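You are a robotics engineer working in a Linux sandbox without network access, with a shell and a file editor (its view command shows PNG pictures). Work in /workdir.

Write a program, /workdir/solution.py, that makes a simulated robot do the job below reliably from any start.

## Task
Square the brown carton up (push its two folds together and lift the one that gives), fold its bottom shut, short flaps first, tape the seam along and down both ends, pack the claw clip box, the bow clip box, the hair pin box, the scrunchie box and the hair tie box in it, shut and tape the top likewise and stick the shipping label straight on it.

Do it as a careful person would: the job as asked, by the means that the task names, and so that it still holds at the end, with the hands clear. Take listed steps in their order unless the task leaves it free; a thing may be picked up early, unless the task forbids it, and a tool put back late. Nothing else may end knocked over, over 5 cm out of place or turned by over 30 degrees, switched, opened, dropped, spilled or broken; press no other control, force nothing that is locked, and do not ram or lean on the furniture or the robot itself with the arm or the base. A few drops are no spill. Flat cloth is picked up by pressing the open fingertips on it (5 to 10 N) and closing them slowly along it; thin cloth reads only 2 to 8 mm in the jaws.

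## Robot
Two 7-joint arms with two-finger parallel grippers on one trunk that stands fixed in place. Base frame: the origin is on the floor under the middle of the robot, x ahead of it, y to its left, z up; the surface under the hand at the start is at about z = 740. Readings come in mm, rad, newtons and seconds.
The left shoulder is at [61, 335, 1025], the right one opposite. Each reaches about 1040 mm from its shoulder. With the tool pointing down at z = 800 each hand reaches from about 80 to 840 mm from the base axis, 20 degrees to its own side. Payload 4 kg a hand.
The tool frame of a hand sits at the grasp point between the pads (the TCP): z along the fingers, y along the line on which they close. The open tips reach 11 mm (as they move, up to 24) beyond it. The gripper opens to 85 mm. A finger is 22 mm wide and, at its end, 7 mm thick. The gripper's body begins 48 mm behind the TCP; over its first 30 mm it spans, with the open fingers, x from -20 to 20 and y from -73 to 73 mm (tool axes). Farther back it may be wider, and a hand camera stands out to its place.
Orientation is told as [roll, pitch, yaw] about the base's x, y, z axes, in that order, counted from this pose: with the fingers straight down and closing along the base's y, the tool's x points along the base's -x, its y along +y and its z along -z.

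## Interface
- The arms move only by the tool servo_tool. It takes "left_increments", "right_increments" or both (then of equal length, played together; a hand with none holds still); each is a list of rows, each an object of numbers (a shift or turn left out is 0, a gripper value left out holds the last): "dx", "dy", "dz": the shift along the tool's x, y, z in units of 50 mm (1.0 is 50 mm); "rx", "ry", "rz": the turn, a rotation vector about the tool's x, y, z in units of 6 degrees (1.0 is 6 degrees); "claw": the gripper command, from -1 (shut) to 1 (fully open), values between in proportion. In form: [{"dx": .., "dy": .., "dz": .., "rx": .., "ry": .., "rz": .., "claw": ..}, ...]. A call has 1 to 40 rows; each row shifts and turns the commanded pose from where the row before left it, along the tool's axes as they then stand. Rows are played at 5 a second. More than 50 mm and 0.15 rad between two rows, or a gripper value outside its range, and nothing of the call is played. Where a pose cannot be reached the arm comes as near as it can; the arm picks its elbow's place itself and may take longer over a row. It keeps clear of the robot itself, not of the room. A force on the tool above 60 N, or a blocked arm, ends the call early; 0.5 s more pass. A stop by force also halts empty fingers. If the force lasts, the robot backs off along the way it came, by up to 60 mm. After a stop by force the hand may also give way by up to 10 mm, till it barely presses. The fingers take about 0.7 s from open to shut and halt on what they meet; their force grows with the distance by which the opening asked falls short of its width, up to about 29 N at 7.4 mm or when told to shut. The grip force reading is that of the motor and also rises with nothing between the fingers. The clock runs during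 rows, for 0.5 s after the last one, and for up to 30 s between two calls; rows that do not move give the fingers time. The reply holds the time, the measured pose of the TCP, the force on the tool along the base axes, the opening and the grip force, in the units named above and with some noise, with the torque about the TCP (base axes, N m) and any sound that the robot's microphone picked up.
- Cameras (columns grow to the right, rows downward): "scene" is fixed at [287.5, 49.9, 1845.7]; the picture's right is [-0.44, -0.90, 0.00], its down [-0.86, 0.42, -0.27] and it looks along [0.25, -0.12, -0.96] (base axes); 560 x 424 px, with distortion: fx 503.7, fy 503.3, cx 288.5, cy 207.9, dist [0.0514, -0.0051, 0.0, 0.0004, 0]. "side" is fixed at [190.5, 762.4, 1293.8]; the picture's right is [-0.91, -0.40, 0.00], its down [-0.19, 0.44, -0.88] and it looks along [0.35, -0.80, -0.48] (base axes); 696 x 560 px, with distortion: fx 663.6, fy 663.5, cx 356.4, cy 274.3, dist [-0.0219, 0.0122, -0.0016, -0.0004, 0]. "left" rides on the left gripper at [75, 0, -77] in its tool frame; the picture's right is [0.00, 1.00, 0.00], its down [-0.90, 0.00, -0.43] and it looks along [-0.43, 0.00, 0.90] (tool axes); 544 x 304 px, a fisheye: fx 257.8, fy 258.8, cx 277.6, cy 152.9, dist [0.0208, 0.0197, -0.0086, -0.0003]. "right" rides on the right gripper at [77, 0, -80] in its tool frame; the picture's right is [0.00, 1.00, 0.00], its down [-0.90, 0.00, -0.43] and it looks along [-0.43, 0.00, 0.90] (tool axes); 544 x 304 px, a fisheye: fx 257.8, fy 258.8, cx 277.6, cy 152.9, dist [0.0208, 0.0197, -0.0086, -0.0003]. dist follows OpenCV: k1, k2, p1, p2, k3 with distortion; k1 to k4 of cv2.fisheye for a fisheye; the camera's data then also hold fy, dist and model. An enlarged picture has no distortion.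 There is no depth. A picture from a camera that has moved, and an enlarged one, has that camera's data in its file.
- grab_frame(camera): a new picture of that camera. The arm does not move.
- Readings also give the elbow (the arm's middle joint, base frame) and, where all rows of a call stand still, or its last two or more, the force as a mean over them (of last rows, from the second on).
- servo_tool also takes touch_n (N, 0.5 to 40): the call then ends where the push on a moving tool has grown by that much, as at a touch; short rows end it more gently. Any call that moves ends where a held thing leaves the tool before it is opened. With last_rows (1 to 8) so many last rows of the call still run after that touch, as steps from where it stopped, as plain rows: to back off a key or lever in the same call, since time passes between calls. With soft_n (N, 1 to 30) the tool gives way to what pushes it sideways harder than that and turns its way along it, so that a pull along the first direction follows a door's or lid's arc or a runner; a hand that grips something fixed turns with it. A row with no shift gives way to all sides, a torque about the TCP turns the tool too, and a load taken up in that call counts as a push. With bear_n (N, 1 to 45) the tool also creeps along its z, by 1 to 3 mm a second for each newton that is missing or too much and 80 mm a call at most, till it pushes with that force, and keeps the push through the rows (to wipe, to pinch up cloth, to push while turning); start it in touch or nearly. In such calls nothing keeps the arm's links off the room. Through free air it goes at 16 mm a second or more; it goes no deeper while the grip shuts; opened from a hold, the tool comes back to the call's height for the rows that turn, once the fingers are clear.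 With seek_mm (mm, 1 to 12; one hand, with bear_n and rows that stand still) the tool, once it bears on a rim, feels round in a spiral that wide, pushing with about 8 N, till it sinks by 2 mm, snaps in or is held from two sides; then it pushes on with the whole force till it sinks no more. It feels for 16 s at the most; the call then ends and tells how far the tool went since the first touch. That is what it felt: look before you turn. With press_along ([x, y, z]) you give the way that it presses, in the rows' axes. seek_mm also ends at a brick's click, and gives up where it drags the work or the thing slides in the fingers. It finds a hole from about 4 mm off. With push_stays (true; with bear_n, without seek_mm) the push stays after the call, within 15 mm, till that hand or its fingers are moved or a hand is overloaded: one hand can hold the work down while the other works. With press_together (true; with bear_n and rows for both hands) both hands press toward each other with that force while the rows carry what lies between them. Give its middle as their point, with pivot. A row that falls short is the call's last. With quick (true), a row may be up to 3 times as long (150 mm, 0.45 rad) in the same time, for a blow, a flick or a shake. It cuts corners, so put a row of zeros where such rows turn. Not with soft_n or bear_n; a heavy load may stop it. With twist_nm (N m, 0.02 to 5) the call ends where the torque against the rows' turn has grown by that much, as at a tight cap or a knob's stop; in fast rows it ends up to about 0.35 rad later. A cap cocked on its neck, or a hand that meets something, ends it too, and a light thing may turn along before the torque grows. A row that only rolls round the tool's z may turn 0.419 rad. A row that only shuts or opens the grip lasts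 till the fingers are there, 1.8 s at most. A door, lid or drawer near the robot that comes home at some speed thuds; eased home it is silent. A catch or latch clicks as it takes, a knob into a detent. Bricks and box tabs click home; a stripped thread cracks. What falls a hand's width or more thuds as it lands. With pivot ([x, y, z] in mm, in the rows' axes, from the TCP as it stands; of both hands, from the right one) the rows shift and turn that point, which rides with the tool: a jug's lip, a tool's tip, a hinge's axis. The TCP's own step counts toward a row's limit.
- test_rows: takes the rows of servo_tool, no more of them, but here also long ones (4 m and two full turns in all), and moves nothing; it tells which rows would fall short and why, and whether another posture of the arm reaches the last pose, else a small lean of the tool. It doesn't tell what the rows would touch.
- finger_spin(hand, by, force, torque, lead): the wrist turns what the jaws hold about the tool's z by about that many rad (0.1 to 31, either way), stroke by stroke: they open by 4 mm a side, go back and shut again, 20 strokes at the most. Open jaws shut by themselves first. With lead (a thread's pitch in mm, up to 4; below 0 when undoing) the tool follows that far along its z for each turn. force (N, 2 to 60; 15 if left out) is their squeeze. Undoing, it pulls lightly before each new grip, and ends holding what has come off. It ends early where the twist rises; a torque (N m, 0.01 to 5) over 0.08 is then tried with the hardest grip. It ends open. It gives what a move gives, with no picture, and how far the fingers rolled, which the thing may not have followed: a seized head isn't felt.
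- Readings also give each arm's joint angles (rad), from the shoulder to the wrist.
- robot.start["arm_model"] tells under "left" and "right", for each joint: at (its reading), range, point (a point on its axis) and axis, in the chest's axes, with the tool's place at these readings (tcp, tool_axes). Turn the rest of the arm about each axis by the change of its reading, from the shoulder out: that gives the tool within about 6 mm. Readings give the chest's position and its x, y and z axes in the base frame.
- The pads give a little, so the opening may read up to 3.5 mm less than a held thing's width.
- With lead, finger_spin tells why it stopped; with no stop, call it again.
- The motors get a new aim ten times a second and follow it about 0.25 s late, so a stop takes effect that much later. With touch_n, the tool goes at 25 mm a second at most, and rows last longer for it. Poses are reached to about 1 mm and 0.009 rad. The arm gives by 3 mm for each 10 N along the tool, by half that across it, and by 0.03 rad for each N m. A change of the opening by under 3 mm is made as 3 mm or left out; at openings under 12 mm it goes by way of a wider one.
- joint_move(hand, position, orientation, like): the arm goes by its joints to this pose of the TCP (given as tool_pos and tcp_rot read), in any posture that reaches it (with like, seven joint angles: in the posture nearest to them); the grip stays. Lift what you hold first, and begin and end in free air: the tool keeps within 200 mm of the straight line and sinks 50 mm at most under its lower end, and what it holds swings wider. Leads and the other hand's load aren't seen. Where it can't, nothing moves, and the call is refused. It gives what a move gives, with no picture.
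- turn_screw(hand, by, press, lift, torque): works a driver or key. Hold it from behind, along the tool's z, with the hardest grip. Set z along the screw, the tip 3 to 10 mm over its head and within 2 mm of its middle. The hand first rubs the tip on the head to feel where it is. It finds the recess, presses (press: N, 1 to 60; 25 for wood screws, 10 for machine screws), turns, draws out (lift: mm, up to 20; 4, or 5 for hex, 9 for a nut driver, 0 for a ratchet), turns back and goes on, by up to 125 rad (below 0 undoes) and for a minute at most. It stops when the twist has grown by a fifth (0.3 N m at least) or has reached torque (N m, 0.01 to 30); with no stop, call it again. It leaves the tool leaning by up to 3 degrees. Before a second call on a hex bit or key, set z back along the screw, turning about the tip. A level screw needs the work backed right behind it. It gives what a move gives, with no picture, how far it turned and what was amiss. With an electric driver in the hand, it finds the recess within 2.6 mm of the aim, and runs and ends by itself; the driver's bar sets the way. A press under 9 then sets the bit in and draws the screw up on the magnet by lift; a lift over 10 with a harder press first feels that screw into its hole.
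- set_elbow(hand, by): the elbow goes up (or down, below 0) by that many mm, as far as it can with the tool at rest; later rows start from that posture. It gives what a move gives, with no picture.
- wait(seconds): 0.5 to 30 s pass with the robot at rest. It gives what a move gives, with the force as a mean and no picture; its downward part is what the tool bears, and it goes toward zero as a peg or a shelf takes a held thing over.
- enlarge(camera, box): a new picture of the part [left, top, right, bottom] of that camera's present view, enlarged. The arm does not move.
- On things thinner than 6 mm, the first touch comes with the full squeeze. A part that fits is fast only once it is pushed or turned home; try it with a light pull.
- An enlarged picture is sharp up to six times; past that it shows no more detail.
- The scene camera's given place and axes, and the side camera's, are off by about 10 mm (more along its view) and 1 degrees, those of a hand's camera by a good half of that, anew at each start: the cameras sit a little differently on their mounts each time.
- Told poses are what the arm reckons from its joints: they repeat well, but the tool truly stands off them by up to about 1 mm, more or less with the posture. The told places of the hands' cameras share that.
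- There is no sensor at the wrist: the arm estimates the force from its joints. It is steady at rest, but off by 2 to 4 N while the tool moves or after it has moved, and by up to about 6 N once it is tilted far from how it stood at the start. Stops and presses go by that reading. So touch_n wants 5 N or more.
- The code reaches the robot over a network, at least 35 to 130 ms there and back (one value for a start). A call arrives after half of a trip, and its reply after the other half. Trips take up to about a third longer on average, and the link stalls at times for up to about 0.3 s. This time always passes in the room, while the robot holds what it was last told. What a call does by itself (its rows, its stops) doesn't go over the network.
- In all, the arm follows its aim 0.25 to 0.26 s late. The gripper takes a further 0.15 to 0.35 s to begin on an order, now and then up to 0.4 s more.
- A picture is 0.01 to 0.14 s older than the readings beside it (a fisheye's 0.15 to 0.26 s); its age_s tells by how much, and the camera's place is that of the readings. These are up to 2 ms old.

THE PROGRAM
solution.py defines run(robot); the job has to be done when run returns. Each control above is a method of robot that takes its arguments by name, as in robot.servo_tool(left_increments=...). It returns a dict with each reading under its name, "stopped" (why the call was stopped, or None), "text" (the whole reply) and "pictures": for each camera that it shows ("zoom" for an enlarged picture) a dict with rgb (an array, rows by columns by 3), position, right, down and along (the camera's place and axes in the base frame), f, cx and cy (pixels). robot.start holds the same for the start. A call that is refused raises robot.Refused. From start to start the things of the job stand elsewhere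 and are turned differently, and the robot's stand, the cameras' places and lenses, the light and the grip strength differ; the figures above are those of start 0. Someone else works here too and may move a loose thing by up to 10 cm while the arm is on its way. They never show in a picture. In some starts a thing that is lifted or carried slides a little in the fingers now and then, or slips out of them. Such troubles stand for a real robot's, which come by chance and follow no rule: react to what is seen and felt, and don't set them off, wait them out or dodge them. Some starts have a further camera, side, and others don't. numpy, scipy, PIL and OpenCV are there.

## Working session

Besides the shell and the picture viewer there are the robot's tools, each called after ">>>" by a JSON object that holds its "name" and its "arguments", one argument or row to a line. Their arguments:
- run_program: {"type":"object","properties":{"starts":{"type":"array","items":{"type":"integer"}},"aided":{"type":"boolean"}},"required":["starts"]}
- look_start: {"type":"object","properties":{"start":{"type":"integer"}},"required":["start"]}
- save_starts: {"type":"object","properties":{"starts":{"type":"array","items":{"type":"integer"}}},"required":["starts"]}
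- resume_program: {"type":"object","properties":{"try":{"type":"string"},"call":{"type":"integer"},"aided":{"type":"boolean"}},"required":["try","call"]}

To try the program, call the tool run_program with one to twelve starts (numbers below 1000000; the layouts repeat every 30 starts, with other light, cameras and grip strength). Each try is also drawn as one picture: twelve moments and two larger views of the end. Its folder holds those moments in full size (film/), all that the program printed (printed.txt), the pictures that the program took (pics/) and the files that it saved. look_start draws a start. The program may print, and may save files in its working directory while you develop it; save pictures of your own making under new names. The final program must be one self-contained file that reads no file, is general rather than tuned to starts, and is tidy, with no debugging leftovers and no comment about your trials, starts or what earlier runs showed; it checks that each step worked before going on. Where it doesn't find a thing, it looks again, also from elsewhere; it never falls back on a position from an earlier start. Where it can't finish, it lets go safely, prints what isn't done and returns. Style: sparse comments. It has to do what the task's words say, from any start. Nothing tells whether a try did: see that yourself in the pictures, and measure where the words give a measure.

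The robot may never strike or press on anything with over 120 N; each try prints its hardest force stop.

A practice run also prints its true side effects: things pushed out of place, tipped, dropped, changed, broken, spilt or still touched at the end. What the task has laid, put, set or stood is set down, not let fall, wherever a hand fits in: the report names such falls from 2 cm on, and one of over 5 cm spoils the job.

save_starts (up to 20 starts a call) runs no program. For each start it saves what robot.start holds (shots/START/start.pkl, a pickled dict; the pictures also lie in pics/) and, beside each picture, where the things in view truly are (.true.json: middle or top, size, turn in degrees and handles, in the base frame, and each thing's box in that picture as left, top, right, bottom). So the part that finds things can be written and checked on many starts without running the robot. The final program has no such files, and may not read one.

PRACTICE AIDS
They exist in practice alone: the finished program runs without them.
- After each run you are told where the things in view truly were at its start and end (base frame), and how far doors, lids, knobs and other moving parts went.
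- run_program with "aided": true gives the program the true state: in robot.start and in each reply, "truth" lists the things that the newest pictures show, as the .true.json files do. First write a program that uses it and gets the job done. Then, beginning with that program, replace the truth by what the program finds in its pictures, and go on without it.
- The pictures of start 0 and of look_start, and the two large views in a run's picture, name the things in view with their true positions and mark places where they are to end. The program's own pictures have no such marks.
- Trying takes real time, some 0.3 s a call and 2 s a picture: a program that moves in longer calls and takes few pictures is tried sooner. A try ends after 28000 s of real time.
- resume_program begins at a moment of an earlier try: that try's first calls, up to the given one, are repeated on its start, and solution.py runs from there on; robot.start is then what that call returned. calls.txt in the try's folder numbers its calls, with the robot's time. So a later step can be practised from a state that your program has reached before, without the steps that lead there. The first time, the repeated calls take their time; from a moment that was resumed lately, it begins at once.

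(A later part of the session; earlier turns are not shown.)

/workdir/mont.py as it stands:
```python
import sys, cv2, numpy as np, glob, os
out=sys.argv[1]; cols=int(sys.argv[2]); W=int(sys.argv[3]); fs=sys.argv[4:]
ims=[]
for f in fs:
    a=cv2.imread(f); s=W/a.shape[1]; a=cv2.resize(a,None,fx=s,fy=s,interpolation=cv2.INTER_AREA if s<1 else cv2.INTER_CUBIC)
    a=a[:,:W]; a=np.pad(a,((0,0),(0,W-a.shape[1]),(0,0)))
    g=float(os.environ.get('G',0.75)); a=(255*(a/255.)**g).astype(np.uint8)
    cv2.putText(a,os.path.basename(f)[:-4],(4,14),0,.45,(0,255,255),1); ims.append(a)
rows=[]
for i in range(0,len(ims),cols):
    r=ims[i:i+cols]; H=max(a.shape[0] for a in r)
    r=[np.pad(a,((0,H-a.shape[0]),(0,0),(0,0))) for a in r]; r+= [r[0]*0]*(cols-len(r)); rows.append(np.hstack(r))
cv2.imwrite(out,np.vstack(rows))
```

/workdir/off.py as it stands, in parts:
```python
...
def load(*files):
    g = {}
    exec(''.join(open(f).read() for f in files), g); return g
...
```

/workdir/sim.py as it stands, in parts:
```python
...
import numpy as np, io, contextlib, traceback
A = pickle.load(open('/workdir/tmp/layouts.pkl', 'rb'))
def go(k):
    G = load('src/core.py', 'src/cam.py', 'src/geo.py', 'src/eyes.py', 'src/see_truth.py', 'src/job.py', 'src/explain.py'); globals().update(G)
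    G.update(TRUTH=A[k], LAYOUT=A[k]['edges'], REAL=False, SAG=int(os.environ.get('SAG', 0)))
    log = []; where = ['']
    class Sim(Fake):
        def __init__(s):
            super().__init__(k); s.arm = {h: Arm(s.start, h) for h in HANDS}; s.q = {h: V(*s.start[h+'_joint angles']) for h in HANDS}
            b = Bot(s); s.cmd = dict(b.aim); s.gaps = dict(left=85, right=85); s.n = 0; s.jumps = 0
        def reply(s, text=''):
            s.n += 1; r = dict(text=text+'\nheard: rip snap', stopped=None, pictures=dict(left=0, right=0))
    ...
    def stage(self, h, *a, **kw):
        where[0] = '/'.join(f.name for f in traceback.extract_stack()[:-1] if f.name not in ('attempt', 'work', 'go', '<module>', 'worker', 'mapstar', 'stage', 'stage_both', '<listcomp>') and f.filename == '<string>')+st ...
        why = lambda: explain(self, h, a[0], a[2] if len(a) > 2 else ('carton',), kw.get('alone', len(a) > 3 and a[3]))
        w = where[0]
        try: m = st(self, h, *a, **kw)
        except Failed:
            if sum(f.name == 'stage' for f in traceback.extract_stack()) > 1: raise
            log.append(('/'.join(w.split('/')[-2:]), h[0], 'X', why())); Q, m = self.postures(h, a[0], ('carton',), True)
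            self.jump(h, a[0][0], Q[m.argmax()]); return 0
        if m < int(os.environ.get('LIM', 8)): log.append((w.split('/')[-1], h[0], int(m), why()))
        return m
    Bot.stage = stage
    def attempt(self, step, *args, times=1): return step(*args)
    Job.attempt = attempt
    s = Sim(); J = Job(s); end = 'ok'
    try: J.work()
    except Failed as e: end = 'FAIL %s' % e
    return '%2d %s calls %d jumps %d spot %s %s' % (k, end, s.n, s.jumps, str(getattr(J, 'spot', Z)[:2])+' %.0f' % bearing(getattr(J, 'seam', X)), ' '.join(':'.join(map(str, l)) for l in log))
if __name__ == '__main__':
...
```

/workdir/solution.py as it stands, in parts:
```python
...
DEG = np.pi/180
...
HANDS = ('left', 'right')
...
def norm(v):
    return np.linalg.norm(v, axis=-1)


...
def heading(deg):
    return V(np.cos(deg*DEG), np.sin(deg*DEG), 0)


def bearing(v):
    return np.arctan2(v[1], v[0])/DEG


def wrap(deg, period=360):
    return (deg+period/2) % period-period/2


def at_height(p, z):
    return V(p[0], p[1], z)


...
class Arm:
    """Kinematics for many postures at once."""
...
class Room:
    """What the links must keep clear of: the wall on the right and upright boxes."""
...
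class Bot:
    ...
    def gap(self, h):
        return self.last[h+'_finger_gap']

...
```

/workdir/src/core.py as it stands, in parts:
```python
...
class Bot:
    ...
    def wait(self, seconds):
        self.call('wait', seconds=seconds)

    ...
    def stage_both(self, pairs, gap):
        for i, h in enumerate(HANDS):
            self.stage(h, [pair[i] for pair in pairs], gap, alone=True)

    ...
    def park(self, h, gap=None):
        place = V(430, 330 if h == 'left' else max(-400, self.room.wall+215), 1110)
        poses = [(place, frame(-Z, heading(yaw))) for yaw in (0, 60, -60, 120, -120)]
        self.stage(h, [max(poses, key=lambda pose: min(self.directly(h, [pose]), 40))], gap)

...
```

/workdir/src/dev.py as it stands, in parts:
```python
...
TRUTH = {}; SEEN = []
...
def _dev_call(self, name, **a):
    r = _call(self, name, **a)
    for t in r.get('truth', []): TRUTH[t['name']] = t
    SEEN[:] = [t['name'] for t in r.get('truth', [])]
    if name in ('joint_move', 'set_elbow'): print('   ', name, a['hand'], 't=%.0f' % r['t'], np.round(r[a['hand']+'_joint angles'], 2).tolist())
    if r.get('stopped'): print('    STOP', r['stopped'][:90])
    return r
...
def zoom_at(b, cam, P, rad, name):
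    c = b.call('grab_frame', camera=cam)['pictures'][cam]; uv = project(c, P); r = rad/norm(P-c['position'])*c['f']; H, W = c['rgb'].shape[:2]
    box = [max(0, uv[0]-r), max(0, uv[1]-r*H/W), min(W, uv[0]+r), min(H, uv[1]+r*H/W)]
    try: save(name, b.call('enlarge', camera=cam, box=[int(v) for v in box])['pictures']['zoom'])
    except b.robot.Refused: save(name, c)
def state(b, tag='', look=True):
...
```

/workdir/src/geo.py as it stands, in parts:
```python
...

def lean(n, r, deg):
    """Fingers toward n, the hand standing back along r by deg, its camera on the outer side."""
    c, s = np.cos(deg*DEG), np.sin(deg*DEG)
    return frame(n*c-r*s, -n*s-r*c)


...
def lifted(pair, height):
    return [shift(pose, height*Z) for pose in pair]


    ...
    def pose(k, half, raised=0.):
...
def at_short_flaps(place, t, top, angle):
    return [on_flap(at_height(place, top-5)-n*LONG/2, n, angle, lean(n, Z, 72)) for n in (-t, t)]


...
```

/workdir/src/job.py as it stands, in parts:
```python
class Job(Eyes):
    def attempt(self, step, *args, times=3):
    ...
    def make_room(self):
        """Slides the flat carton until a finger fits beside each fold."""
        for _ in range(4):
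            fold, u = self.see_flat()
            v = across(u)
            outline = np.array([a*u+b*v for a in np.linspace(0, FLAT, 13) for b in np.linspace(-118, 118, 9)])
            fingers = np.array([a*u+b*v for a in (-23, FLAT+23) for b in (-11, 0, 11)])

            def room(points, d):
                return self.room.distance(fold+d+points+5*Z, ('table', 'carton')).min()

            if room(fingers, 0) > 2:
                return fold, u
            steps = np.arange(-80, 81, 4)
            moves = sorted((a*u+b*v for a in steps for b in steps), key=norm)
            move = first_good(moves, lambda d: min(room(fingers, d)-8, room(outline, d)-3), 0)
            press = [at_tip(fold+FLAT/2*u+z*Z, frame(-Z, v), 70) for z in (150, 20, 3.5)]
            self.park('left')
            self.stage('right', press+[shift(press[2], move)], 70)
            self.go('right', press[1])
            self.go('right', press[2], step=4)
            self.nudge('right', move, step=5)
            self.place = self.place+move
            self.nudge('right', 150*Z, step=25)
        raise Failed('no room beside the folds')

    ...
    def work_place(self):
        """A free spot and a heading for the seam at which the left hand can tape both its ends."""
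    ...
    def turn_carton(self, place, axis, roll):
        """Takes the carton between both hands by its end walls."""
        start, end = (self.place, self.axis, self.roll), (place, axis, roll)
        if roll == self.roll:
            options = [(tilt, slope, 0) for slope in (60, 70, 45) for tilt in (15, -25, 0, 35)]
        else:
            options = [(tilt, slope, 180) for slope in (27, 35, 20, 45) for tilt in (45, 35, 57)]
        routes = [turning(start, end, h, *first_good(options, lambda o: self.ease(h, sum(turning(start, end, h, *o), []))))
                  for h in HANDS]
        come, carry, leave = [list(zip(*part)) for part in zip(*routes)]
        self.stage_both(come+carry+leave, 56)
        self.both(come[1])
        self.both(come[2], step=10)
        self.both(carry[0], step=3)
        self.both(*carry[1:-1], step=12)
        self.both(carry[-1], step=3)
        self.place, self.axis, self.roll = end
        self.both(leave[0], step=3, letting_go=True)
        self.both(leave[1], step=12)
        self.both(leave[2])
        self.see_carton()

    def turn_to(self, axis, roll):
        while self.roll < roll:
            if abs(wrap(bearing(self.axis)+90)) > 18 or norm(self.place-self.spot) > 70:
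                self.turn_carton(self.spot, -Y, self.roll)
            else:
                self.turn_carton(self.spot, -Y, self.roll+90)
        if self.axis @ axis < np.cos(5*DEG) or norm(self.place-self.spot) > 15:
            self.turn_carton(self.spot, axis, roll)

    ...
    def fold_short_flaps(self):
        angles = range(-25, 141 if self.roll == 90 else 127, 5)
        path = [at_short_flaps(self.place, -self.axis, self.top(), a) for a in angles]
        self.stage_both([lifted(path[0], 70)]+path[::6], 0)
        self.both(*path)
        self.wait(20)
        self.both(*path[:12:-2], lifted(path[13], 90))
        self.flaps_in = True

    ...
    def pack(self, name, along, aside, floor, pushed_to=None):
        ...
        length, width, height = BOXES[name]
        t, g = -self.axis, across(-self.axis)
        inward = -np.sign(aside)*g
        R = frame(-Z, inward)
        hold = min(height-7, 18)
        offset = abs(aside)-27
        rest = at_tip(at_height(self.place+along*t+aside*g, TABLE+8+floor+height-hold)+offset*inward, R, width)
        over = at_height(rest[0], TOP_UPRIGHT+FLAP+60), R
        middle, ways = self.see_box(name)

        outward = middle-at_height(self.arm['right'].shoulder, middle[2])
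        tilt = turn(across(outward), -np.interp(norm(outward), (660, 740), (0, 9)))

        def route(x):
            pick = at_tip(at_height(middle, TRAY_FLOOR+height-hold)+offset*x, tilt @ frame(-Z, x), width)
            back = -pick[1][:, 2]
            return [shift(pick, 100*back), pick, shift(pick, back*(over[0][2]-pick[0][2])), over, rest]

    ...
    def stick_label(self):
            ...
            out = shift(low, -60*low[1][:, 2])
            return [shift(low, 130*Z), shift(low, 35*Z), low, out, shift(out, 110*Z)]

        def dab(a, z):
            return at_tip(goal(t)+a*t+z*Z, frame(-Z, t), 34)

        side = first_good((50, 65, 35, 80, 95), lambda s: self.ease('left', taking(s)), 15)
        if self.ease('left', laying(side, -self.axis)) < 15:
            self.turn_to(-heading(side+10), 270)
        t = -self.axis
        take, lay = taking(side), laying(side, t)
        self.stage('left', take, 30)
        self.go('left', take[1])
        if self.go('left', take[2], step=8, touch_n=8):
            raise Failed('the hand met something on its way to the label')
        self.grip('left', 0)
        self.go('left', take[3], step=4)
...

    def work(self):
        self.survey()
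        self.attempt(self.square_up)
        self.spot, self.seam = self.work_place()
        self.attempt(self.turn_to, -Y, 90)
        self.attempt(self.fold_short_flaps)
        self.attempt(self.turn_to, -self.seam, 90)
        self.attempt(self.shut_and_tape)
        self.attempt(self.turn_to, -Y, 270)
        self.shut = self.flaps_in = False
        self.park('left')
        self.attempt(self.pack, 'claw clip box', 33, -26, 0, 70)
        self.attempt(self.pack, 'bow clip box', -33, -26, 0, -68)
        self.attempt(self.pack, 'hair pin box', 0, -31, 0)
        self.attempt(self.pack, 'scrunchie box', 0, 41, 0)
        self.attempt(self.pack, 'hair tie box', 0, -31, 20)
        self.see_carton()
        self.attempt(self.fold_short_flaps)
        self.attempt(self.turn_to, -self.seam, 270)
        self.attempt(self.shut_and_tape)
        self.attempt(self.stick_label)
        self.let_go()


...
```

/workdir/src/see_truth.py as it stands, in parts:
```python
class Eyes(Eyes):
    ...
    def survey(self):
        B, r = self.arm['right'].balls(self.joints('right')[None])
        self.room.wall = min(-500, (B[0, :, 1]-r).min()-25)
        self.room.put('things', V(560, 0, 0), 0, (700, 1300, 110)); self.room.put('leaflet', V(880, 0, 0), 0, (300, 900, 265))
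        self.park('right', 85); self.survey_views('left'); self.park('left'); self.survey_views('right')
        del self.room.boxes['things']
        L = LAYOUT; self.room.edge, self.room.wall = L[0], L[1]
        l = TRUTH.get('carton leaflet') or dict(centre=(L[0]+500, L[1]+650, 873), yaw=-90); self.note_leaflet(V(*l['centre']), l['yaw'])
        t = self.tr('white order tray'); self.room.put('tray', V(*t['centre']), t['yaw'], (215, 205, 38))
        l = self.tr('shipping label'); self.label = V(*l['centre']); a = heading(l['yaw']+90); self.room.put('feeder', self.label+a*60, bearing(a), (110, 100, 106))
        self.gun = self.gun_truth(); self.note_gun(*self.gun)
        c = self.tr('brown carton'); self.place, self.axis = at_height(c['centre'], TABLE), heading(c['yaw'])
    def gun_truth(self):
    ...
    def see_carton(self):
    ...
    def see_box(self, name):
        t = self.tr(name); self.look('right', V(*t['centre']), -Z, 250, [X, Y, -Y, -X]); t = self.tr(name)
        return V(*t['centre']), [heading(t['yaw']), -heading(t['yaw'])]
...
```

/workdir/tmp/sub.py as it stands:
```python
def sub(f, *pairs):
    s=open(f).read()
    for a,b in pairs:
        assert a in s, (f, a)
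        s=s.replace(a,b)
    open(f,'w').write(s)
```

```bash
cd /workdir && cat > tmp/e.py <<'E'
from sub import sub
import pickle
s=open('src/job.py').read()
a=s.index("    def work(self):")
s=s[:a]+'''    def steps(self):
        return [('find the things', self.survey),
                ('square the carton up', self.square_up),
                ('turn it bottom up', self.turn_to, 90),
                ('fold the short bottom flaps', self.fold_short_flaps),
                ('turn it for taping', self.turn_to, 90, True),
                ('shut and tape the bottom', self.shut_and_tape),
                ('stand it upright', self.turn_to, 270),
                *[('pack the '+name, self.pack, name, *place) for name, place in PACKING.items()],
                ('fold the short top flaps', self.fold_short_flaps),
                ('turn it for taping', self.turn_to, 270, True),
                ('shut and tape the top', self.shut_and_tape),
                ('stick the label on', self.stick_label),
                ('clear the hands', self.let_go)]

    def work(self):
        steps = self.steps()
        while steps:
            try:
                self.attempt(*steps[0][1:])
            except Failed:
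                print('Not done:', ', '.join(step[0] for step in steps))
                return
            steps.pop(0)


def run(robot):
    Job(robot).work()
'''
a=s.index("    def turn_to(self"); b=s.index("    # Flaps")
s=s[:a]+'''    def turn_to(self, roll, for_taping=False):
        spot, seam = self.work_place()
        while self.roll < roll:
            ready = abs(wrap(bearing(self.axis)+90)) < 18 and norm(self.place-spot) < 70
            self.turn_carton(spot, -Y, self.roll+90*ready)
        axis = -seam if for_taping else -Y
        if self.axis @ axis < np.cos(5*DEG) or norm(self.place-spot) > 15:
            self.turn_carton(spot, axis, roll)

'''+s[b:]
open('src/job.py','w').write(s)
sub('src/job.py',("self.turn_to(-heading(side+10), 270)","self.turn_carton(self.place, -heading(side+10), 270)"),
("        self.place, self.axis, self.roll = end\n","        self.shut &= roll == self.roll\n        self.place, self.axis, self.roll = end\n"),
("        middle, ways = self.see_box(name)\n","        self.park('left')\n        middle, ways = self.see_box(name)\n"),
("        angles = range(-25, 141","        self.see_carton()\n        angles = range(-25, 141"),
)
sub('src/geo.py',("\n\n\ndef lean(","""
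# Along and aside from the carton's middle, the height that it rests on, and how far along it is then pushed.
PACKING = {'claw clip box': (33, -26, 0, 70), 'bow clip box': (-33, -26, 0, -68), 'hair pin box': (0, -31, 0),
           'scrunchie box': (0, 41, 0), 'hair tie box': (0, -31, 20)}


def lean("""))
sub('src/see_truth.py',("        L = LAYOUT;","        L = LAYOUT or layout();"))
A=pickle.load(open('tmp/layouts.pkl','rb'))
open('src/layouts.py','w').write("\nREAL = True; LAYOUT = None; SAG = 0\nEDGES = %r\ndef layout():\n    c = TRUTH['brown carton']['centre']; return min(EDGES, key=lambda e: np.hypot(e[0]-c[0], e[1]-c[1]))[2:]\n" % [tuple(int(v) for v in (*A[k]['brown carton']['centre'][:2],*A[k]['edges'][:2])) for k in range(30)])
sub('sim.py',("    try: J.work()\n    except Failed as e: end = 'FAIL %s' % e\n","    try: [step[1](*step[2:]) for step in J.steps()]\n    except Failed as e: end = 'FAIL %s' % e\n"),
("str(getattr(J, 'spot', Z)[:2])+' %.0f' % bearing(getattr(J, 'seam', X))","str(J.work_place()[0][:2])+' %.0f' % bearing(J.work_place()[1])"),("'<listcomp>')","'<listcomp>')"))
E
PYTHONPATH=tmp python3 tmp/e.py
cat > src/dev2.py <<'E'

import sys, copy, traceback
DATA = []; STATES = {}; RESUME = None; LAST = 99; FIRST = 0; SHOT = [0]
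_picture = Job.picture
def _dev_picture(self, h):
    p = _picture(self, h)
    tag = [f.name for f in traceback.extract_stack() if f.name.startswith(('see_', 'survey'))]
    DATA.append(dict(tag=tag[0] if tag else '', hand=h, pic=p, pose=self.pose(h), gap=self.gap(h), t=self.last['t'], truth=copy.deepcopy(TRUTH), seen=list(SEEN),
                     me={k: copy.deepcopy(v) for k, v in self.__dict__.items() if k not in ('robot', 'last', 'arm', 'room', 'random', 'views')}))
    return p
Job.picture = _dev_picture
def shot(b, name):
    SHOT[0] += 1
    try: zoom_at(b, 'side' if 'side' in CAMS else 'scene', at_height(b.place, 830), 260, 'z%02d_%s' % (SHOT[0], name))
    except Exception as e: print('no shot', e)
def _watch(name):
    f = getattr(Job, name)
    def g(self, *a, **k):
        try: return f(self, *a, **k)
        finally:
            if WATCH: shot(self, name)
            state(self, name, bool(WATCH))
    g.__name__ = name; setattr(Job, name, g)
WATCH = 1
for _n in 'push_folds set_creases turn_carton fold_short_flaps fold_long_flaps take_gun run_tape put_gun_back pack stick_label'.split(): _watch(_n)
def run(robot):
    global CAMS
    if RESUME:
        d = pickle.loads(RESUME); b = Job.__new__(Job); b.__dict__.update(d['job']); b.robot = robot; TRUTH.update(d['truth']); CAMS = d['cams']
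        b.arm = {h: Arm.__new__(Arm) for h in HANDS}; b.room = Room(); b.room.__dict__.update(d['room'])
        for h in HANDS: b.arm[h].__dict__.update(d['arm'][h])
    else:
        b = Job(robot); CAMS = list(robot.start['pictures'])
        for t in robot.start.get('truth', []): TRUTH[t['name']] = t
    steps = b.steps(); count = [FIRST]; attempt = b.attempt
    def dev_attempt(step, *a, **k):
        if step in [s[1] for s in steps] and sys._getframe(1).f_code.co_name == 'work':
            STATES[count[0]] = (b.last['t'], pickle.dumps(dict(job={k: v for k, v in b.__dict__.items() if k not in ('robot', 'arm', 'room', 'steps', 'attempt')}, truth=TRUTH, cams=CAMS, room=b.room.__dict__, arm={h: b.arm[h].__dict__ for h in HANDS})))
            print('#%d' % count[0], steps[count[0]][0], 't=%.0f' % b.last['t']); count[0] += 1
        return attempt(step, *a, **k)
    b.attempt = dev_attempt; b.steps = lambda: steps[FIRST:LAST]
    try: b.work()
    finally:
        pickle.dump(DATA, open('data.pkl', 'wb')); pickle.dump(STATES, open('states.pkl', 'wb'))
E
cat > build.py <<'E'
"""python3 build.py [truth|real|final] [KEY=VALUE ...] [resume=RUN:STEP]"""
import sys, glob, pickle, re, py_compile
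mode = sys.argv[1]
files = dict(truth='core cam dev layouts geo eyes see_truth job dev2', real='core cam dev geo vision see job dev2', final='core cam geo vision see job')[mode].split()
s = ''.join(open(f'/workdir/src/{f}.py').read() for f in files)
for a in sys.argv[2:]:
    k, v = a.split('=', 1)
    if k == 'resume':
        r, n = v.split(':'); d = glob.glob(f'/workdir/runs/{r}*')[0]; t, blob = pickle.load(open(d+'/states.pkl', 'rb'))[int(n)]
        s += f'RESUME = {blob!r}\nFIRST = {n}\n'; print(d, 't', t)
        print(''.join([l for l in open(d+'/calls.txt') if any(abs(float(x)-t) < .11 for x in re.findall(r'\d+\.\d+', l)[:1])][-3:]))
    elif k == 'add': s += open(v).read()
    else: s += f'{k} = {v}\n'
open('/workdir/solution.py', 'w').write(s); py_compile.compile('/workdir/solution.py', doraise=True)
E
sed -i 's/^    if name in (.joint_move., .set_elbow.): print.*$/    if name == "set_elbow": print("    set_elbow")/; s/if m < 30: print(.    stage., h, .margin %.0f. % m, np.round(self.joints(h), 2).tolist())/if m < 10: print("    stage", h, "margin %.0f" % m)/' src/dev.py
head -5 runs/040_start7/calls.txt; python3 sim.py 0 12; python3 build.py truth
```

```text
1 16.6 s joint_move
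2 18.3 s servo_tool
3 19.3 s servo_tool
4 20.5 s servo_tool
5 22.9 s servo_tool
 0 ok calls 426 jumps 19 spot [530. -45.] 40 
12 ok calls 429 jumps 22 spot [525. -60.] 40 
```

>>> {"name": "run_program", "arguments": {
  "starts": [0],
  "aided": true
}}

```text
start 0: the program crashed; ended at 687 s after 324 calls; force stops 1, the hardest at 60 N; side effects: none; picture: runs/043_start0/film.png
truly, at the start (base frame, mm): brown carton middle [535.0, -16.0, 742.0], turned -103.0 degrees; claw clip box middle [573.0, -518.0, 761.0], turned 158.0 degrees; brown carton inside top [496.0, -7.0, 818.0], turned -103.0 degrees; bow clip box middle [484.0, -477.0, 757.0], turned 153.0 degrees; hair pin box middle [604.0, -458.0, 754.0], turned 154.0 degrees; scrunchie box middle [520.0, -380.0, 761.0], turned 160.0 degrees; hair tie box middle [628.0, -398.0, 758.0], turned 157.0 degrees; shipping label middle [596.0, 381.0, 815.0], turned -107.0 degrees; white order tray middle [556.0, -439.0, 747.0], turned 156.0 degrees; brown carton left wall middle [542.0, 14.0, 748.0], turned to 2.0 degrees (shut 90.0, open 0.0); brown carton left bottom flap middle [464.0, 32.0, 748.0], turned to 0.0 degrees (shut 90.0, open 0.0); blue tape gun middle [596.0, 210.0, 769.0], turned -3.0 degrees; brown carton left top flap middle [619.0, -5.0, 748.0], turned to 0.0 degrees (shut 90.0, open 0.0); brown carton front bottom flap middle [453.0, 4.0, 742.0], turned to 0.0 degrees (shut 90.0, open 0.0); brown carton front top flap middle [616.0, -35.0, 742.0], turned to 0.0 degrees (shut 90.0, open 0.0); brown carton right top flap middle [572.0, -209.0, 744.0], turned to -0.0 degrees (shut 90.0, open 0.0)
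truly, at the end (base frame, mm): brown carton middle [540.0, -40.0, 861.0], turned -111.0 degrees; claw clip box middle [573.0, -518.0, 761.0], turned 158.0 degrees; brown carton inside top [611.0, -67.0, 901.0], turned -111.0 degrees; bow clip box middle [484.0, -477.0, 757.0], turned 153.0 degrees; hair pin box middle [604.0, -458.0, 754.0], turned 154.0 degrees; scrunchie box middle [520.0, -380.0, 761.0], turned 160.0 degrees; hair tie box middle [628.0, -398.0, 758.0], turned 157.0 degrees; shipping label middle [596.0, 381.0, 815.0], turned -107.0 degrees; brown carton right wall middle [572.0, -170.0, 861.0], turned to 87.4 degrees (shut 90.0, open 0.0); brown carton right bottom flap middle [587.0, -135.0, 910.0], turned to 79.9 degrees (shut 90.0, open 0.0); white order tray middle [556.0, -439.0, 747.0], turned 156.0 degrees; label feeder middle [629.0, 371.0, 793.0], turned -107.0 degrees; brown carton front bottom flap middle [539.0, -39.0, 945.0], turned to -1.3 degrees (shut 90.0, open 0.0); brown carton right top flap middle [572.0, -170.0, 782.0], turned to -0.0 degrees (shut 90.0, open 0.0); brown carton back bottom flap middle [681.0, -100.0, 945.0], turned to -0.0 degrees (shut 90.0, open 0.0); blue tape gun middle [626.0, 203.0, 769.0], turned -2.0 degrees
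truly, parts that move: brown carton left wall turns from 90 (shut) to 0 (open) degrees: 2 at the start, 2 to 94.7 on the way, 87.4 at the end; brown carton left bottom flap turns from 90 (shut) to 0 (open) degrees: 0 at the start, 0 to 136.2 on the way, 81.8 at the end; brown carton left top flap turns from 90 (shut) to 0 (open) degrees: 0 at the start, 0 to 0 on the way, 0 at the end; brown carton front bottom flap turns from 90 (shut) to 0 (open) degrees: 0 at the start, -5.4 to 1.4 on the way, -1.3 at the end; brown carton front top flap turns from 90 (shut) to 0 (open) degrees: 0 at the start, -1.8 to 2.9 on the way, 2.6 at the end; brown carton right top flap turns from 90 (shut) to 0 (open) degrees: -0 at the start, -0 to -0 on the way, -0 at the end; brown carton back wall turns from 90 (shut) to 0 (open) degrees: 178 at the start, 48 to 178 on the way, 92.6 at the end; brown carton back bottom flap turns from 90 (shut) to 0 (open) degrees: 0 at the start, 0 to 0.1 on the way, -0 at the end
0,861] y-90 t90
#4 turn it for taping t=291
    carton off [-3. -1.  0.] -1.0
turn_carton t=316 l[0,-1,-1] r[2,-1,-1] bw=89 lbf=82 lw=91 rbf=82 rw=91 | c[474,-1,861] y-141 t90
#5 shut and tape the bottom t=316
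fold_long_flaps t=353 l[-1,-3,0] r[2,0,-3] bw=93 fbf=-2 ftf=1 lbf=98 lw=87 rbf=82 rw=87 | c[519,-51,853] y-141 t68
take_gun t=373 l[-1,-1,-3] r[2,-1,-2] bw=93 fbf=-2 ftf=1 lbf=98 lw=87 rbf=82 | c[519,-51,853] y-141 t68
    grip slant 20 -> 21.1 [-179.4   30.     3.7] 22.1 28.9
run_tape t=401 l[-2,-3,-4] r[0,-2,0] bw=92 fbf=-2 lbf=82 lw=88 rbf=91 rw=88 | c[535,-37,852] y-137 t69
shut_and_tape: the tape did not take
put_gun_back t=436 l[2,-2,0] r[1,1,-2] bw=93 lbf=82 lw=87 rbf=82 rw=87 | c[559,-44,861] y161 t90
fold_long_flaps t=478 l[0,-2,-1] r[1,1,-1] bw=93 lbf=82 lw=87 rbf=82 rw=87 | c[533,-49,851] y-141 t65
take_gun t=495 l[2,-2,-5] r[1,1,-1] bw=93 lbf=82 lw=87 rbf=82 rw=87 | c[533,-49,851] y-141 t65
    grip slant 20 -> 26.0 [-179.5   30.     4.9] 22.1 28.3
run_tape t=526 l[-1,-2,-2] r[1,0,-1] bw=93 lbf=82 lw=87 rbf=90 rw=87 | c[540,-37,851] y-139 t67
shut_and_tape: the tape did not take
put_gun_back t=557 l[0,-2,0] r[0,-1,-2] bw=93 fbf=-2 lbf=82 lw=87 rbf=82 rw=87 | c[548,-47,856] y-139 t74
fold_long_flaps t=601 l[1,-1,0] r[0,0,-1] bw=93 ftf=1 lbf=82 lw=87 rbf=82 rw=87 | c[540,-34,851] y-141 t66
take_gun t=620 l[1,-1,-4] r[0,-2,-2] bw=93 lbf=82 lw=87 rbf=82 rw=87 | c[540,-34,851] y-141 t66
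    grip slant 20 -> 21.0 [-178.    30.     3.6] 22.1 29.1
run_tape t=648 l[-9,-7,2] r[5,3,-1] bw=91 fbf=-3 lbf=82 lw=89 rbf=79 rw=89 | c[552,-19,851] y-137 t69
shut_and_tape: the tape did not take
put_gun_back t=682 l[2,-2,2] r[-2,-2,0] bw=93 fbf=-2 lbf=82 lw=87 rbf=80 rw=87 | c[555,-29,857] y-132 t76
Not done: shut and tape the bottom, stand it upright, pack the claw clip box, pack the bow clip box, pack the hair pin box, pack the scrunchie box, pack the hair tie box, fold the short top flaps, turn it for taping, shut and tape the top, stick the label on, clear the hands
Traceback (most recent call last):
  File "solution.py", line 1185, in run
    pickle.dump(DATA, open('data.pkl', 'wb')); pickle.dump(STATES, open('states.pkl', 'wb'))
    ~~~~~~~~~~~^^^^^^^^^^^^^^^^^^^^^^^^^^^^^^
AttributeError: Can't get local object 'run.<locals>.dev_attempt'
```

```bash
cd /workdir && sed -i "s/not in ('robot', 'last', 'arm', 'room', 'random', 'views')/not in ('robot', 'last', 'arm', 'room', 'random', 'views', 'steps', 'attempt')/" src/dev2.py && head -20 runs/043_start0/printed.txt && ls runs/043_start0/*.png | head -30 && python3 mont.py tmp/m.png 3 520 $(ls runs/043_start0/z*.png | head -9)
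```

```text
#0 find the things t=0
#1 square the carton up t=54
    STOP stopped in row 37 (right hand): the force on the tool passed its limit at 60 N (the readin
push_folds t=82 l[1,0,-1] r[2,-1,-2] bw=154 fbf=1 lw=26 | c[537,-34,742] y-104 t0
square_up: stopped in row 37 (right hand): the force on the tool passed its limit at 60 N (the readings are from after the stop); the commanded pose is now the measured one
push_folds t=128 l[0,-1,0] r[1,0,-2] bw=144 lw=36 rw=36 | c[527,-67,742] y-104 t0
set_creases t=198 l[2,0,-1] r[1,1,-2] bw=93 lw=87 rw=87 | c[527,-67,742] y-104 t0
#2 turn it bottom up t=203
    STOP stopped in row 4 (left hand): the held thing left the tool; the commanded pose is now the 
    carton off [0. 0. 0.] 0.0
turn_carton t=242 l[0,1,2] r[1,0,-1] bw=90 lw=90 rw=90 | c[448,-60,861] y-90 t90
#3 fold the short bottom flaps t=242
    carton off [0. 0. 0.] 0.0
fold_short_flaps t=291 l[-2,0,0] r[0,-1,-2] bw=90 lbf=82 lw=90 rbf=82 rw=90 | c[448,-60,861] y-90 t90
#4 turn it for taping t=291
    carton off [-3. -1.  0.] -1.0
turn_carton t=316 l[0,-1,-1] r[2,-1,-1] bw=89 lbf=82 lw=91 rbf=82 rw=91 | c[474,-1,861] y-141 t90
#5 shut and tape the bottom t=316
fold_long_flaps t=353 l[-1,-3,0] r[2,0,-3] bw=93 fbf=-2 ftf=1 lbf=98 lw=87 rbf=82 rw=87 | c[519,-51,853] y-141 t68
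take_gun t=373 l[-1,-1,-3] r[2,-1,-2] bw=93 fbf=-2 ftf=1 lbf=98 lw=87 rbf=82 | c[519,-51,853] y-141 t68
runs/043_start0/film.png
runs/043_start0/z01_push_folds.png
runs/043_start0/z02_push_folds.png
runs/043_start0/z03_set_creases.png
runs/043_start0/z04_turn_carton.png
runs/043_start0/z05_fold_short_flaps.png
runs/043_start0/z06_turn_carton.png
runs/043_start0/z07_fold_long_flaps.png
runs/043_start0/z08_take_gun.png
runs/043_start0/z09_run_tape.png
runs/043_start0/z10_put_gun_back.png
runs/043_start0/z11_fold_long_flaps.png
runs/043_start0/z12_take_gun.png
runs/043_start0/z13_run_tape.png
runs/043_start0/z14_put_gun_back.png
runs/043_start0/z15_fold_long_flaps.png
runs/043_start0/z16_take_gun.png
runs/043_start0/z17_run_tape.png
runs/043_start0/z18_put_gun_back.png
```

View /workdir/tmp/m.png

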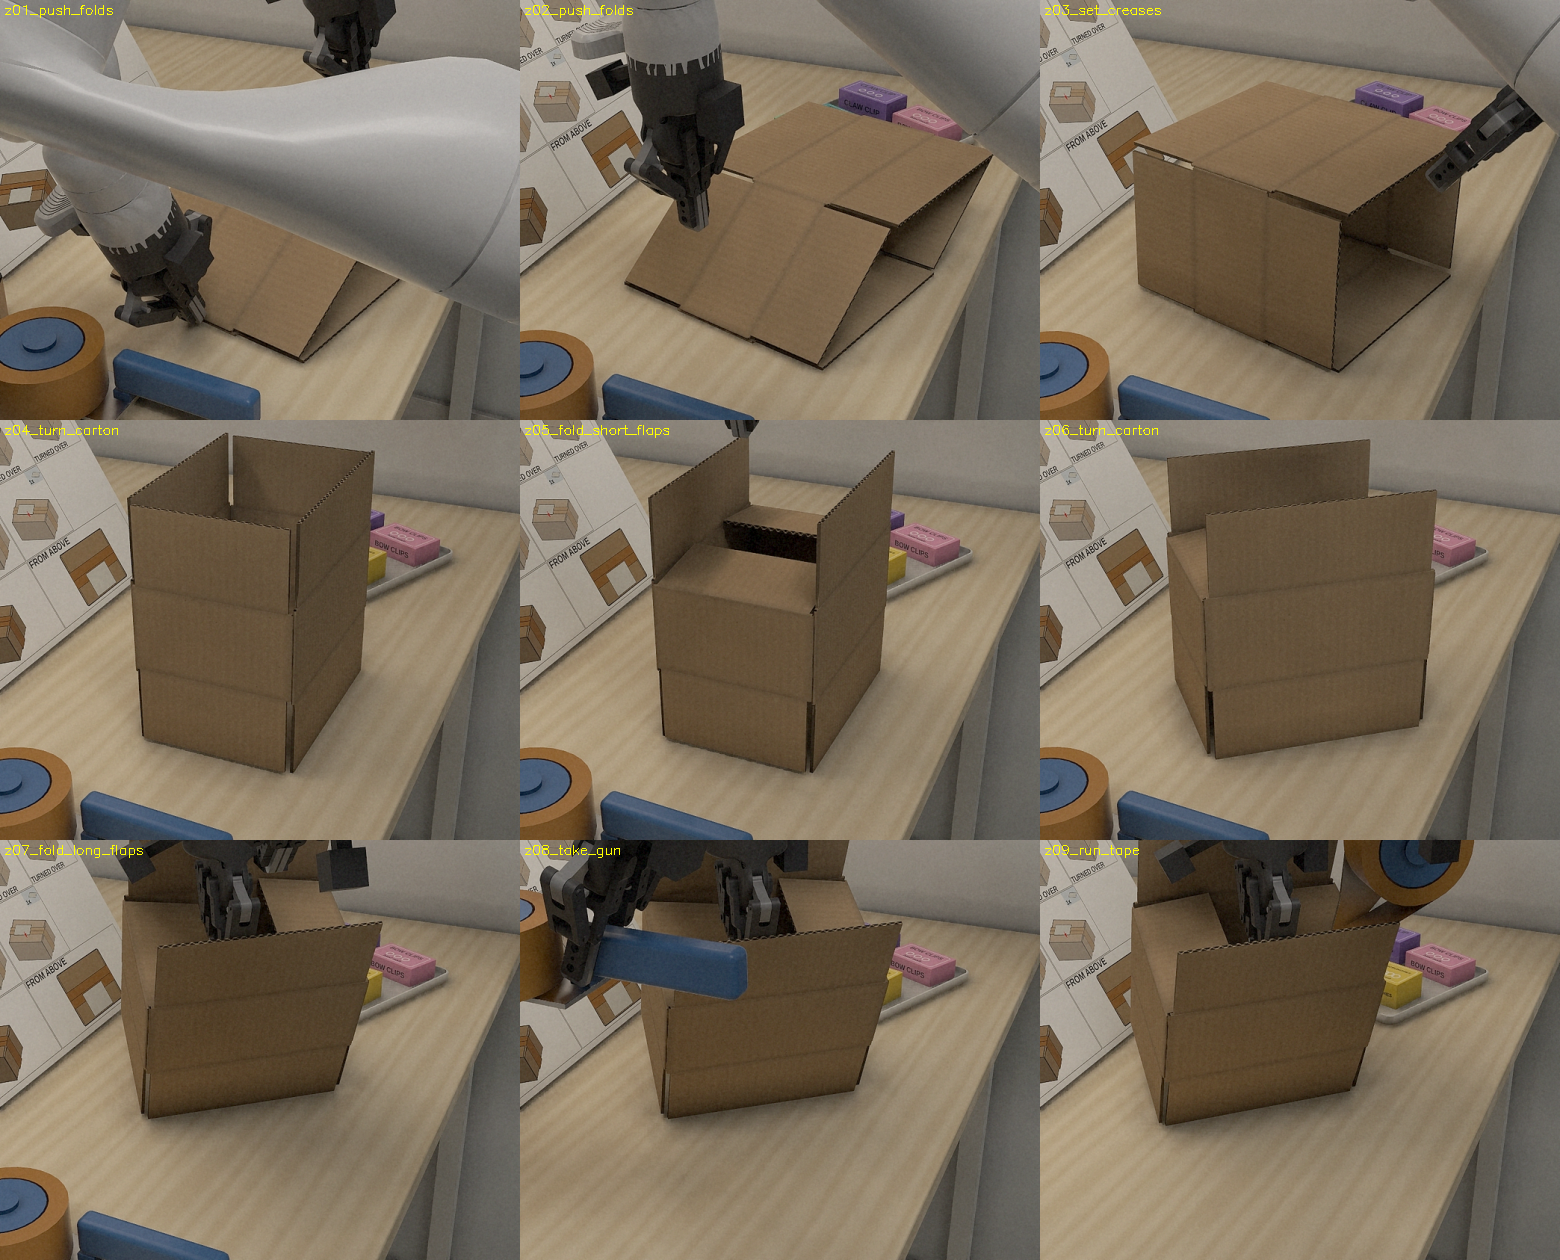

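```bash
cd /workdir && sed -i "s/^    if r.get('stopped'): print('    STOP', r\['stopped'\]\[:90\])/    if r.get('stopped') and 'left the tool' not in r['stopped']: print('    STOP', r['stopped'][:80], 't=%.0f' % r['t'], r['left_wrist_force'], r['right_wrist_force'])/" src/dev.py && cat > exp/e26.py <<'E'

_both = Job.both
def both(self, *pairs, **k):
    if len(pairs) > 45 and not self.opened:
        _both(self, *pairs[:24], **k)
        for i in range(24, 40, 2):
            _both(self, *pairs[i:i+2], **k); state(self, 'rise %d' % i)
            if i in (34, 36): shot(self, 'rise')
        return _both(self, *pairs[40:], **k)
    return _both(self, *pairs, **k)
Job.both = both
def fold_short_flaps(self):
    P = lambda r: [at_short_flaps(self.place, -self.axis, self.top(), a) for a in r]
    path = P(range(-25, 141, 5))
    self.stage_both([lifted(path[0], 70)]+path[::6], 0)
    self.both(*P(range(-25, 1, 5)))
    for a in (5, 10, 20, 40, 60): self.both(*P([a]), step=4); self.wait(.5); state(self, 'fold %d' % a)
    for top, hold in ((125, 1), (125, 1), (125, 30), (125, 90), (150, 1), (165, 1)):
        self.both(*P(range(65, top+1, 5)))
        for _ in range(max(1, hold//30)): self.wait(min(30, hold))
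        state(self, 'at %d hold %d' % (top, hold))
        if top > 140: shot(self, 'deep')
        self.both(*P(range(top, 54, -5))); state(self, '   rest')
    self.wait(30); state(self, '   later')
Job.fold_short_flaps = fold_short_flaps
LAST = 4
E
python3 build.py truth add=exp/e26.py
```

```text
(no output)
```

>>> {"name": "run_program", "arguments": {
  "starts": [0],
  "aided": true
}}

```text
start 0: the program ran to its end; ended at 250 s after 155 calls; force stops 0; side effects: none; picture: runs/044_start0/film.png
truly, at the start (base frame, mm): brown carton middle [535.0, -16.0, 742.0], turned -103.0 degrees; claw clip box middle [573.0, -518.0, 761.0], turned 158.0 degrees; brown carton inside top [496.0, -7.0, 818.0], turned -103.0 degrees; bow clip box middle [484.0, -477.0, 757.0], turned 153.0 degrees; hair pin box middle [604.0, -458.0, 754.0], turned 154.0 degrees; scrunchie box middle [520.0, -380.0, 761.0], turned 160.0 degrees; hair tie box middle [628.0, -398.0, 758.0], turned 157.0 degrees; shipping label middle [596.0, 381.0, 815.0], turned -107.0 degrees; white order tray middle [556.0, -439.0, 747.0], turned 156.0 degrees; brown carton left wall middle [542.0, 14.0, 748.0], turned to 2.0 degrees (shut 90.0, open 0.0); brown carton left bottom flap middle [464.0, 32.0, 748.0], turned to 0.0 degrees (shut 90.0, open 0.0); blue tape gun middle [596.0, 210.0, 769.0], turned -3.0 degrees; brown carton left top flap middle [619.0, -5.0, 748.0], turned to 0.0 degrees (shut 90.0, open 0.0); brown carton front bottom flap middle [453.0, 4.0, 742.0], turned to 0.0 degrees (shut 90.0, open 0.0); brown carton front top flap middle [616.0, -35.0, 742.0], turned to 0.0 degrees (shut 90.0, open 0.0); brown carton right top flap middle [572.0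, -209.0, 744.0], turned to -0.0 degrees (shut 90.0, open 0.0)
truly, at the end (base frame, mm): brown carton middle [530.0, -60.0, 742.0], turned -105.0 degrees; claw clip box middle [573.0, -518.0, 761.0], turned 158.0 degrees; brown carton inside top [491.0, -50.0, 819.0], turned -105.0 degrees; bow clip box middle [484.0, -477.0, 757.0], turned 153.0 degrees; hair pin box middle [604.0, -458.0, 754.0], turned 154.0 degrees; scrunchie box middle [520.0, -380.0, 761.0], turned 160.0 degrees; hair tie box middle [628.0, -398.0, 758.0], turned 157.0 degrees; shipping label middle [596.0, 381.0, 815.0], turned -107.0 degrees; brown carton right wall middle [502.0, -166.0, 819.0], turned to 88.1 degrees (shut 90.0, open 0.0); brown carton right bottom flap middle [425.0, -145.0, 818.0], turned to -0.0 degrees (shut 90.0, open 0.0); white order tray middle [556.0, -439.0, 747.0], turned 156.0 degrees; brown carton right top flap middle [579.0, -186.0, 818.0], turned to 0.0 degrees (shut 90.0, open 0.0); label feeder middle [629.0, 371.0, 793.0], turned -107.0 degrees; brown carton left bottom flap middle [479.0, 61.0, 819.0], turned to 0.4 degrees (shut 90.0, open 0.0); blue tape gun middle [596.0, 210.0, 769.0], turned -3.0 degrees; brown carton back wall middle [529.0, -65.0, 895.0], turned to 91.9 degrees (shut 90.0, open 0.0)
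truly, parts that move: brown carton left wall turns from 90 (shut) to 0 (open) degrees: 2 at the start, 2 to 91.2 on the way, 88.1 at the end; brown carton left bottom flap turns from 90 (shut) to 0 (open) degrees: 0 at the start, 0 to 0.4 on the way, 0.4 at the end; brown carton left top flap turns from 90 (shut) to 0 (open) degrees: 0 at the start, 0 to 0.4 on the way, 0.4 at the end; brown carton front bottom flap turns from 90 (shut) to 0 (open) degrees: 0 at the start, 0 to 0 on the way, -0 at the end; brown carton front top flap turns from 90 (shut) to 0 (open) degrees: 0 at the start, -0.1 to 0.1 on the way, 0.1 at the end; brown carton right top flap turns from 90 (shut) to 0 (open) degrees: -0 at the start, -0 to -0 on the way, 0 at the end; brown carton back wall turns from 90 (shut) to 0 (open) degrees: 178 at the start, 47.5 to 178 on the way, 91.9 at the end; brown carton back bottom flap turns from 90 (shut) to 0 (open) degrees: 0 at the start, 0 to 0.5 on the way, 0.4 at the end
#0 find the things t=0
#1 square the carton up t=54
rise 24 t=81 l[4,31,5] r[-6,-29,7] bw=178 lw=2 | c[543,5,773] y-103 t18
rise 26 t=82 l[6,37,2] r[-7,-34,10] bw=178 lw=2 | c[543,5,776] y-103 t19
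rise 28 t=83 l[4,42,4] r[-7,-38,11] bw=178 lw=2 | c[543,6,779] y-103 t21
    STOP stopped in row 2 (left hand): the arm was blocked (hand on something outside); t t=85 [0.3, 1.5, 1.7] [-0.5, -0.6, -1.7]
push_folds t=85 l[0,2,2] r[0,-1,-2] bw=178 lw=2 | c[538,-11,742] y-104 t0
square_up: stopped in row 2 (left hand): the arm was blocked (hand on something outside); the commanded pose is now the measured one
rise 24 t=121 l[7,30,2] r[-6,-23,6] bw=178 lw=2 | c[545,8,773] y-104 t17
rise 26 t=122 l[8,34,3] r[-7,-30,10] bw=178 lw=2 | c[545,6,775] y-104 t19
rise 28 t=123 l[8,39,4] r[-8,-34,11] bw=178 lw=2 | c[545,6,778] y-104 t20
    STOP stopped in row 2 (left hand): the arm was blocked (hand on something outside); t t=125 [1.3, 0.4, -1.5] [0.7, -0.3, -2.1]
push_folds t=125 l[1,0,-2] r[1,0,-2] bw=178 lw=2 | c[541,-9,742] y-104 t0
square_up: stopped in row 2 (left hand): the arm was blocked (hand on something outside); the commanded pose is now the measured one
rise 24 t=163 l[3,14,0] r[-1,-12,4] bw=130 lw=50 | c[539,-20,746] y-104 t2
rise 26 t=164 l[3,14,-1] r[-3,-9,8] bw=123 lw=57 | c[537,-27,747] y-104 t3
rise 28 t=165 l[4,14,-2] r[-2,-10,10] bw=117 lw=63 | c[536,-33,747] y-104 t3
rise 30 t=166 l[1,12,-2] r[-3,-7,13] bw=110 lw=70 | c[534,-41,748] y-104 t4
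rise 32 t=168 l[0,13,0] r[0,-7,13] bw=104 lw=76 | c[533,-48,749] y-104 t4
rise 34 t=168 l[4,11,-1] r[0,-5,16] bw=96 lw=84 | c[531,-52,750] y-104 t5
rise 36 t=170 l[1,8,-1] r[-2,-3,20] bw=89 lw=91 rw=91 | c[531,-53,751] y-104 t5
rise 38 t=171 l[1,7,0] r[1,-3,18] bw=89 lw=91 rw=91 | c[531,-54,751] y-103 t5
push_folds t=177 l[-2,2,2] r[2,1,-3] bw=146 lw=34 rw=34 | c[528,-60,742] y-104 t0
set_creases t=234 l[2,-1,0] r[1,-2,-3] bw=92 lw=88 rw=88 | c[530,-60,742] y-105 t0
square_up: stopped in row 3 (left hand): the held thing left the tool; the commanded pose is now the measured one
Not done: square the carton up, turn it bottom up, fold the short bottom flaps
```

```bash
cd /workdir; head -32 runs/044_start0/printed.txt | cut -c1-150
```

```text
#0 find the things t=0
#1 square the carton up t=54
rise 24 t=81 l[4,31,5] r[-6,-29,7] bw=178 lw=2 | c[543,5,773] y-103 t18
rise 26 t=82 l[6,37,2] r[-7,-34,10] bw=178 lw=2 | c[543,5,776] y-103 t19
rise 28 t=83 l[4,42,4] r[-7,-38,11] bw=178 lw=2 | c[543,6,779] y-103 t21
    STOP stopped in row 2 (left hand): the arm was blocked (hand on something outside); t t=85 [0.3, 1.5, 1.7] [-0.5, -0.6, -1.7]
push_folds t=85 l[0,2,2] r[0,-1,-2] bw=178 lw=2 | c[538,-11,742] y-104 t0
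square_up: stopped in row 2 (left hand): the arm was blocked (hand on something outside); the commanded pose is now the measured one
rise 24 t=121 l[7,30,2] r[-6,-23,6] bw=178 lw=2 | c[545,8,773] y-104 t17
rise 26 t=122 l[8,34,3] r[-7,-30,10] bw=178 lw=2 | c[545,6,775] y-104 t19
rise 28 t=123 l[8,39,4] r[-8,-34,11] bw=178 lw=2 | c[545,6,778] y-104 t20
    STOP stopped in row 2 (left hand): the arm was blocked (hand on something outside); t t=125 [1.3, 0.4, -1.5] [0.7, -0.3, -2.1]
push_folds t=125 l[1,0,-2] r[1,0,-2] bw=178 lw=2 | c[541,-9,742] y-104 t0
square_up: stopped in row 2 (left hand): the arm was blocked (hand on something outside); the commanded pose is now the measured one
rise 24 t=163 l[3,14,0] r[-1,-12,4] bw=130 lw=50 | c[539,-20,746] y-104 t2
rise 26 t=164 l[3,14,-1] r[-3,-9,8] bw=123 lw=57 | c[537,-27,747] y-104 t3
rise 28 t=165 l[4,14,-2] r[-2,-10,10] bw=117 lw=63 | c[536,-33,747] y-104 t3
rise 30 t=166 l[1,12,-2] r[-3,-7,13] bw=110 lw=70 | c[534,-41,748] y-104 t4
rise 32 t=168 l[0,13,0] r[0,-7,13] bw=104 lw=76 | c[533,-48,749] y-104 t4
rise 34 t=168 l[4,11,-1] r[0,-5,16] bw=96 lw=84 | c[531,-52,750] y-104 t5
rise 36 t=170 l[1,8,-1] r[-2,-3,20] bw=89 lw=91 rw=91 | c[531,-53,751] y-104 t5
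rise 38 t=171 l[1,7,0] r[1,-3,18] bw=89 lw=91 rw=91 | c[531,-54,751] y-103 t5
push_folds t=177 l[-2,2,2] r[2,1,-3] bw=146 lw=34 rw=34 | c[528,-60,742] y-104 t0
set_creases t=234 l[2,-1,0] r[1,-2,-3] bw=92 lw=88 rw=88 | c[530,-60,742] y-105 t0
square_up: stopped in row 3 (left hand): the held thing left the tool; the commanded pose is now the measured one
Not done: square the carton up, turn it bottom up, fold the short bottom flaps
```

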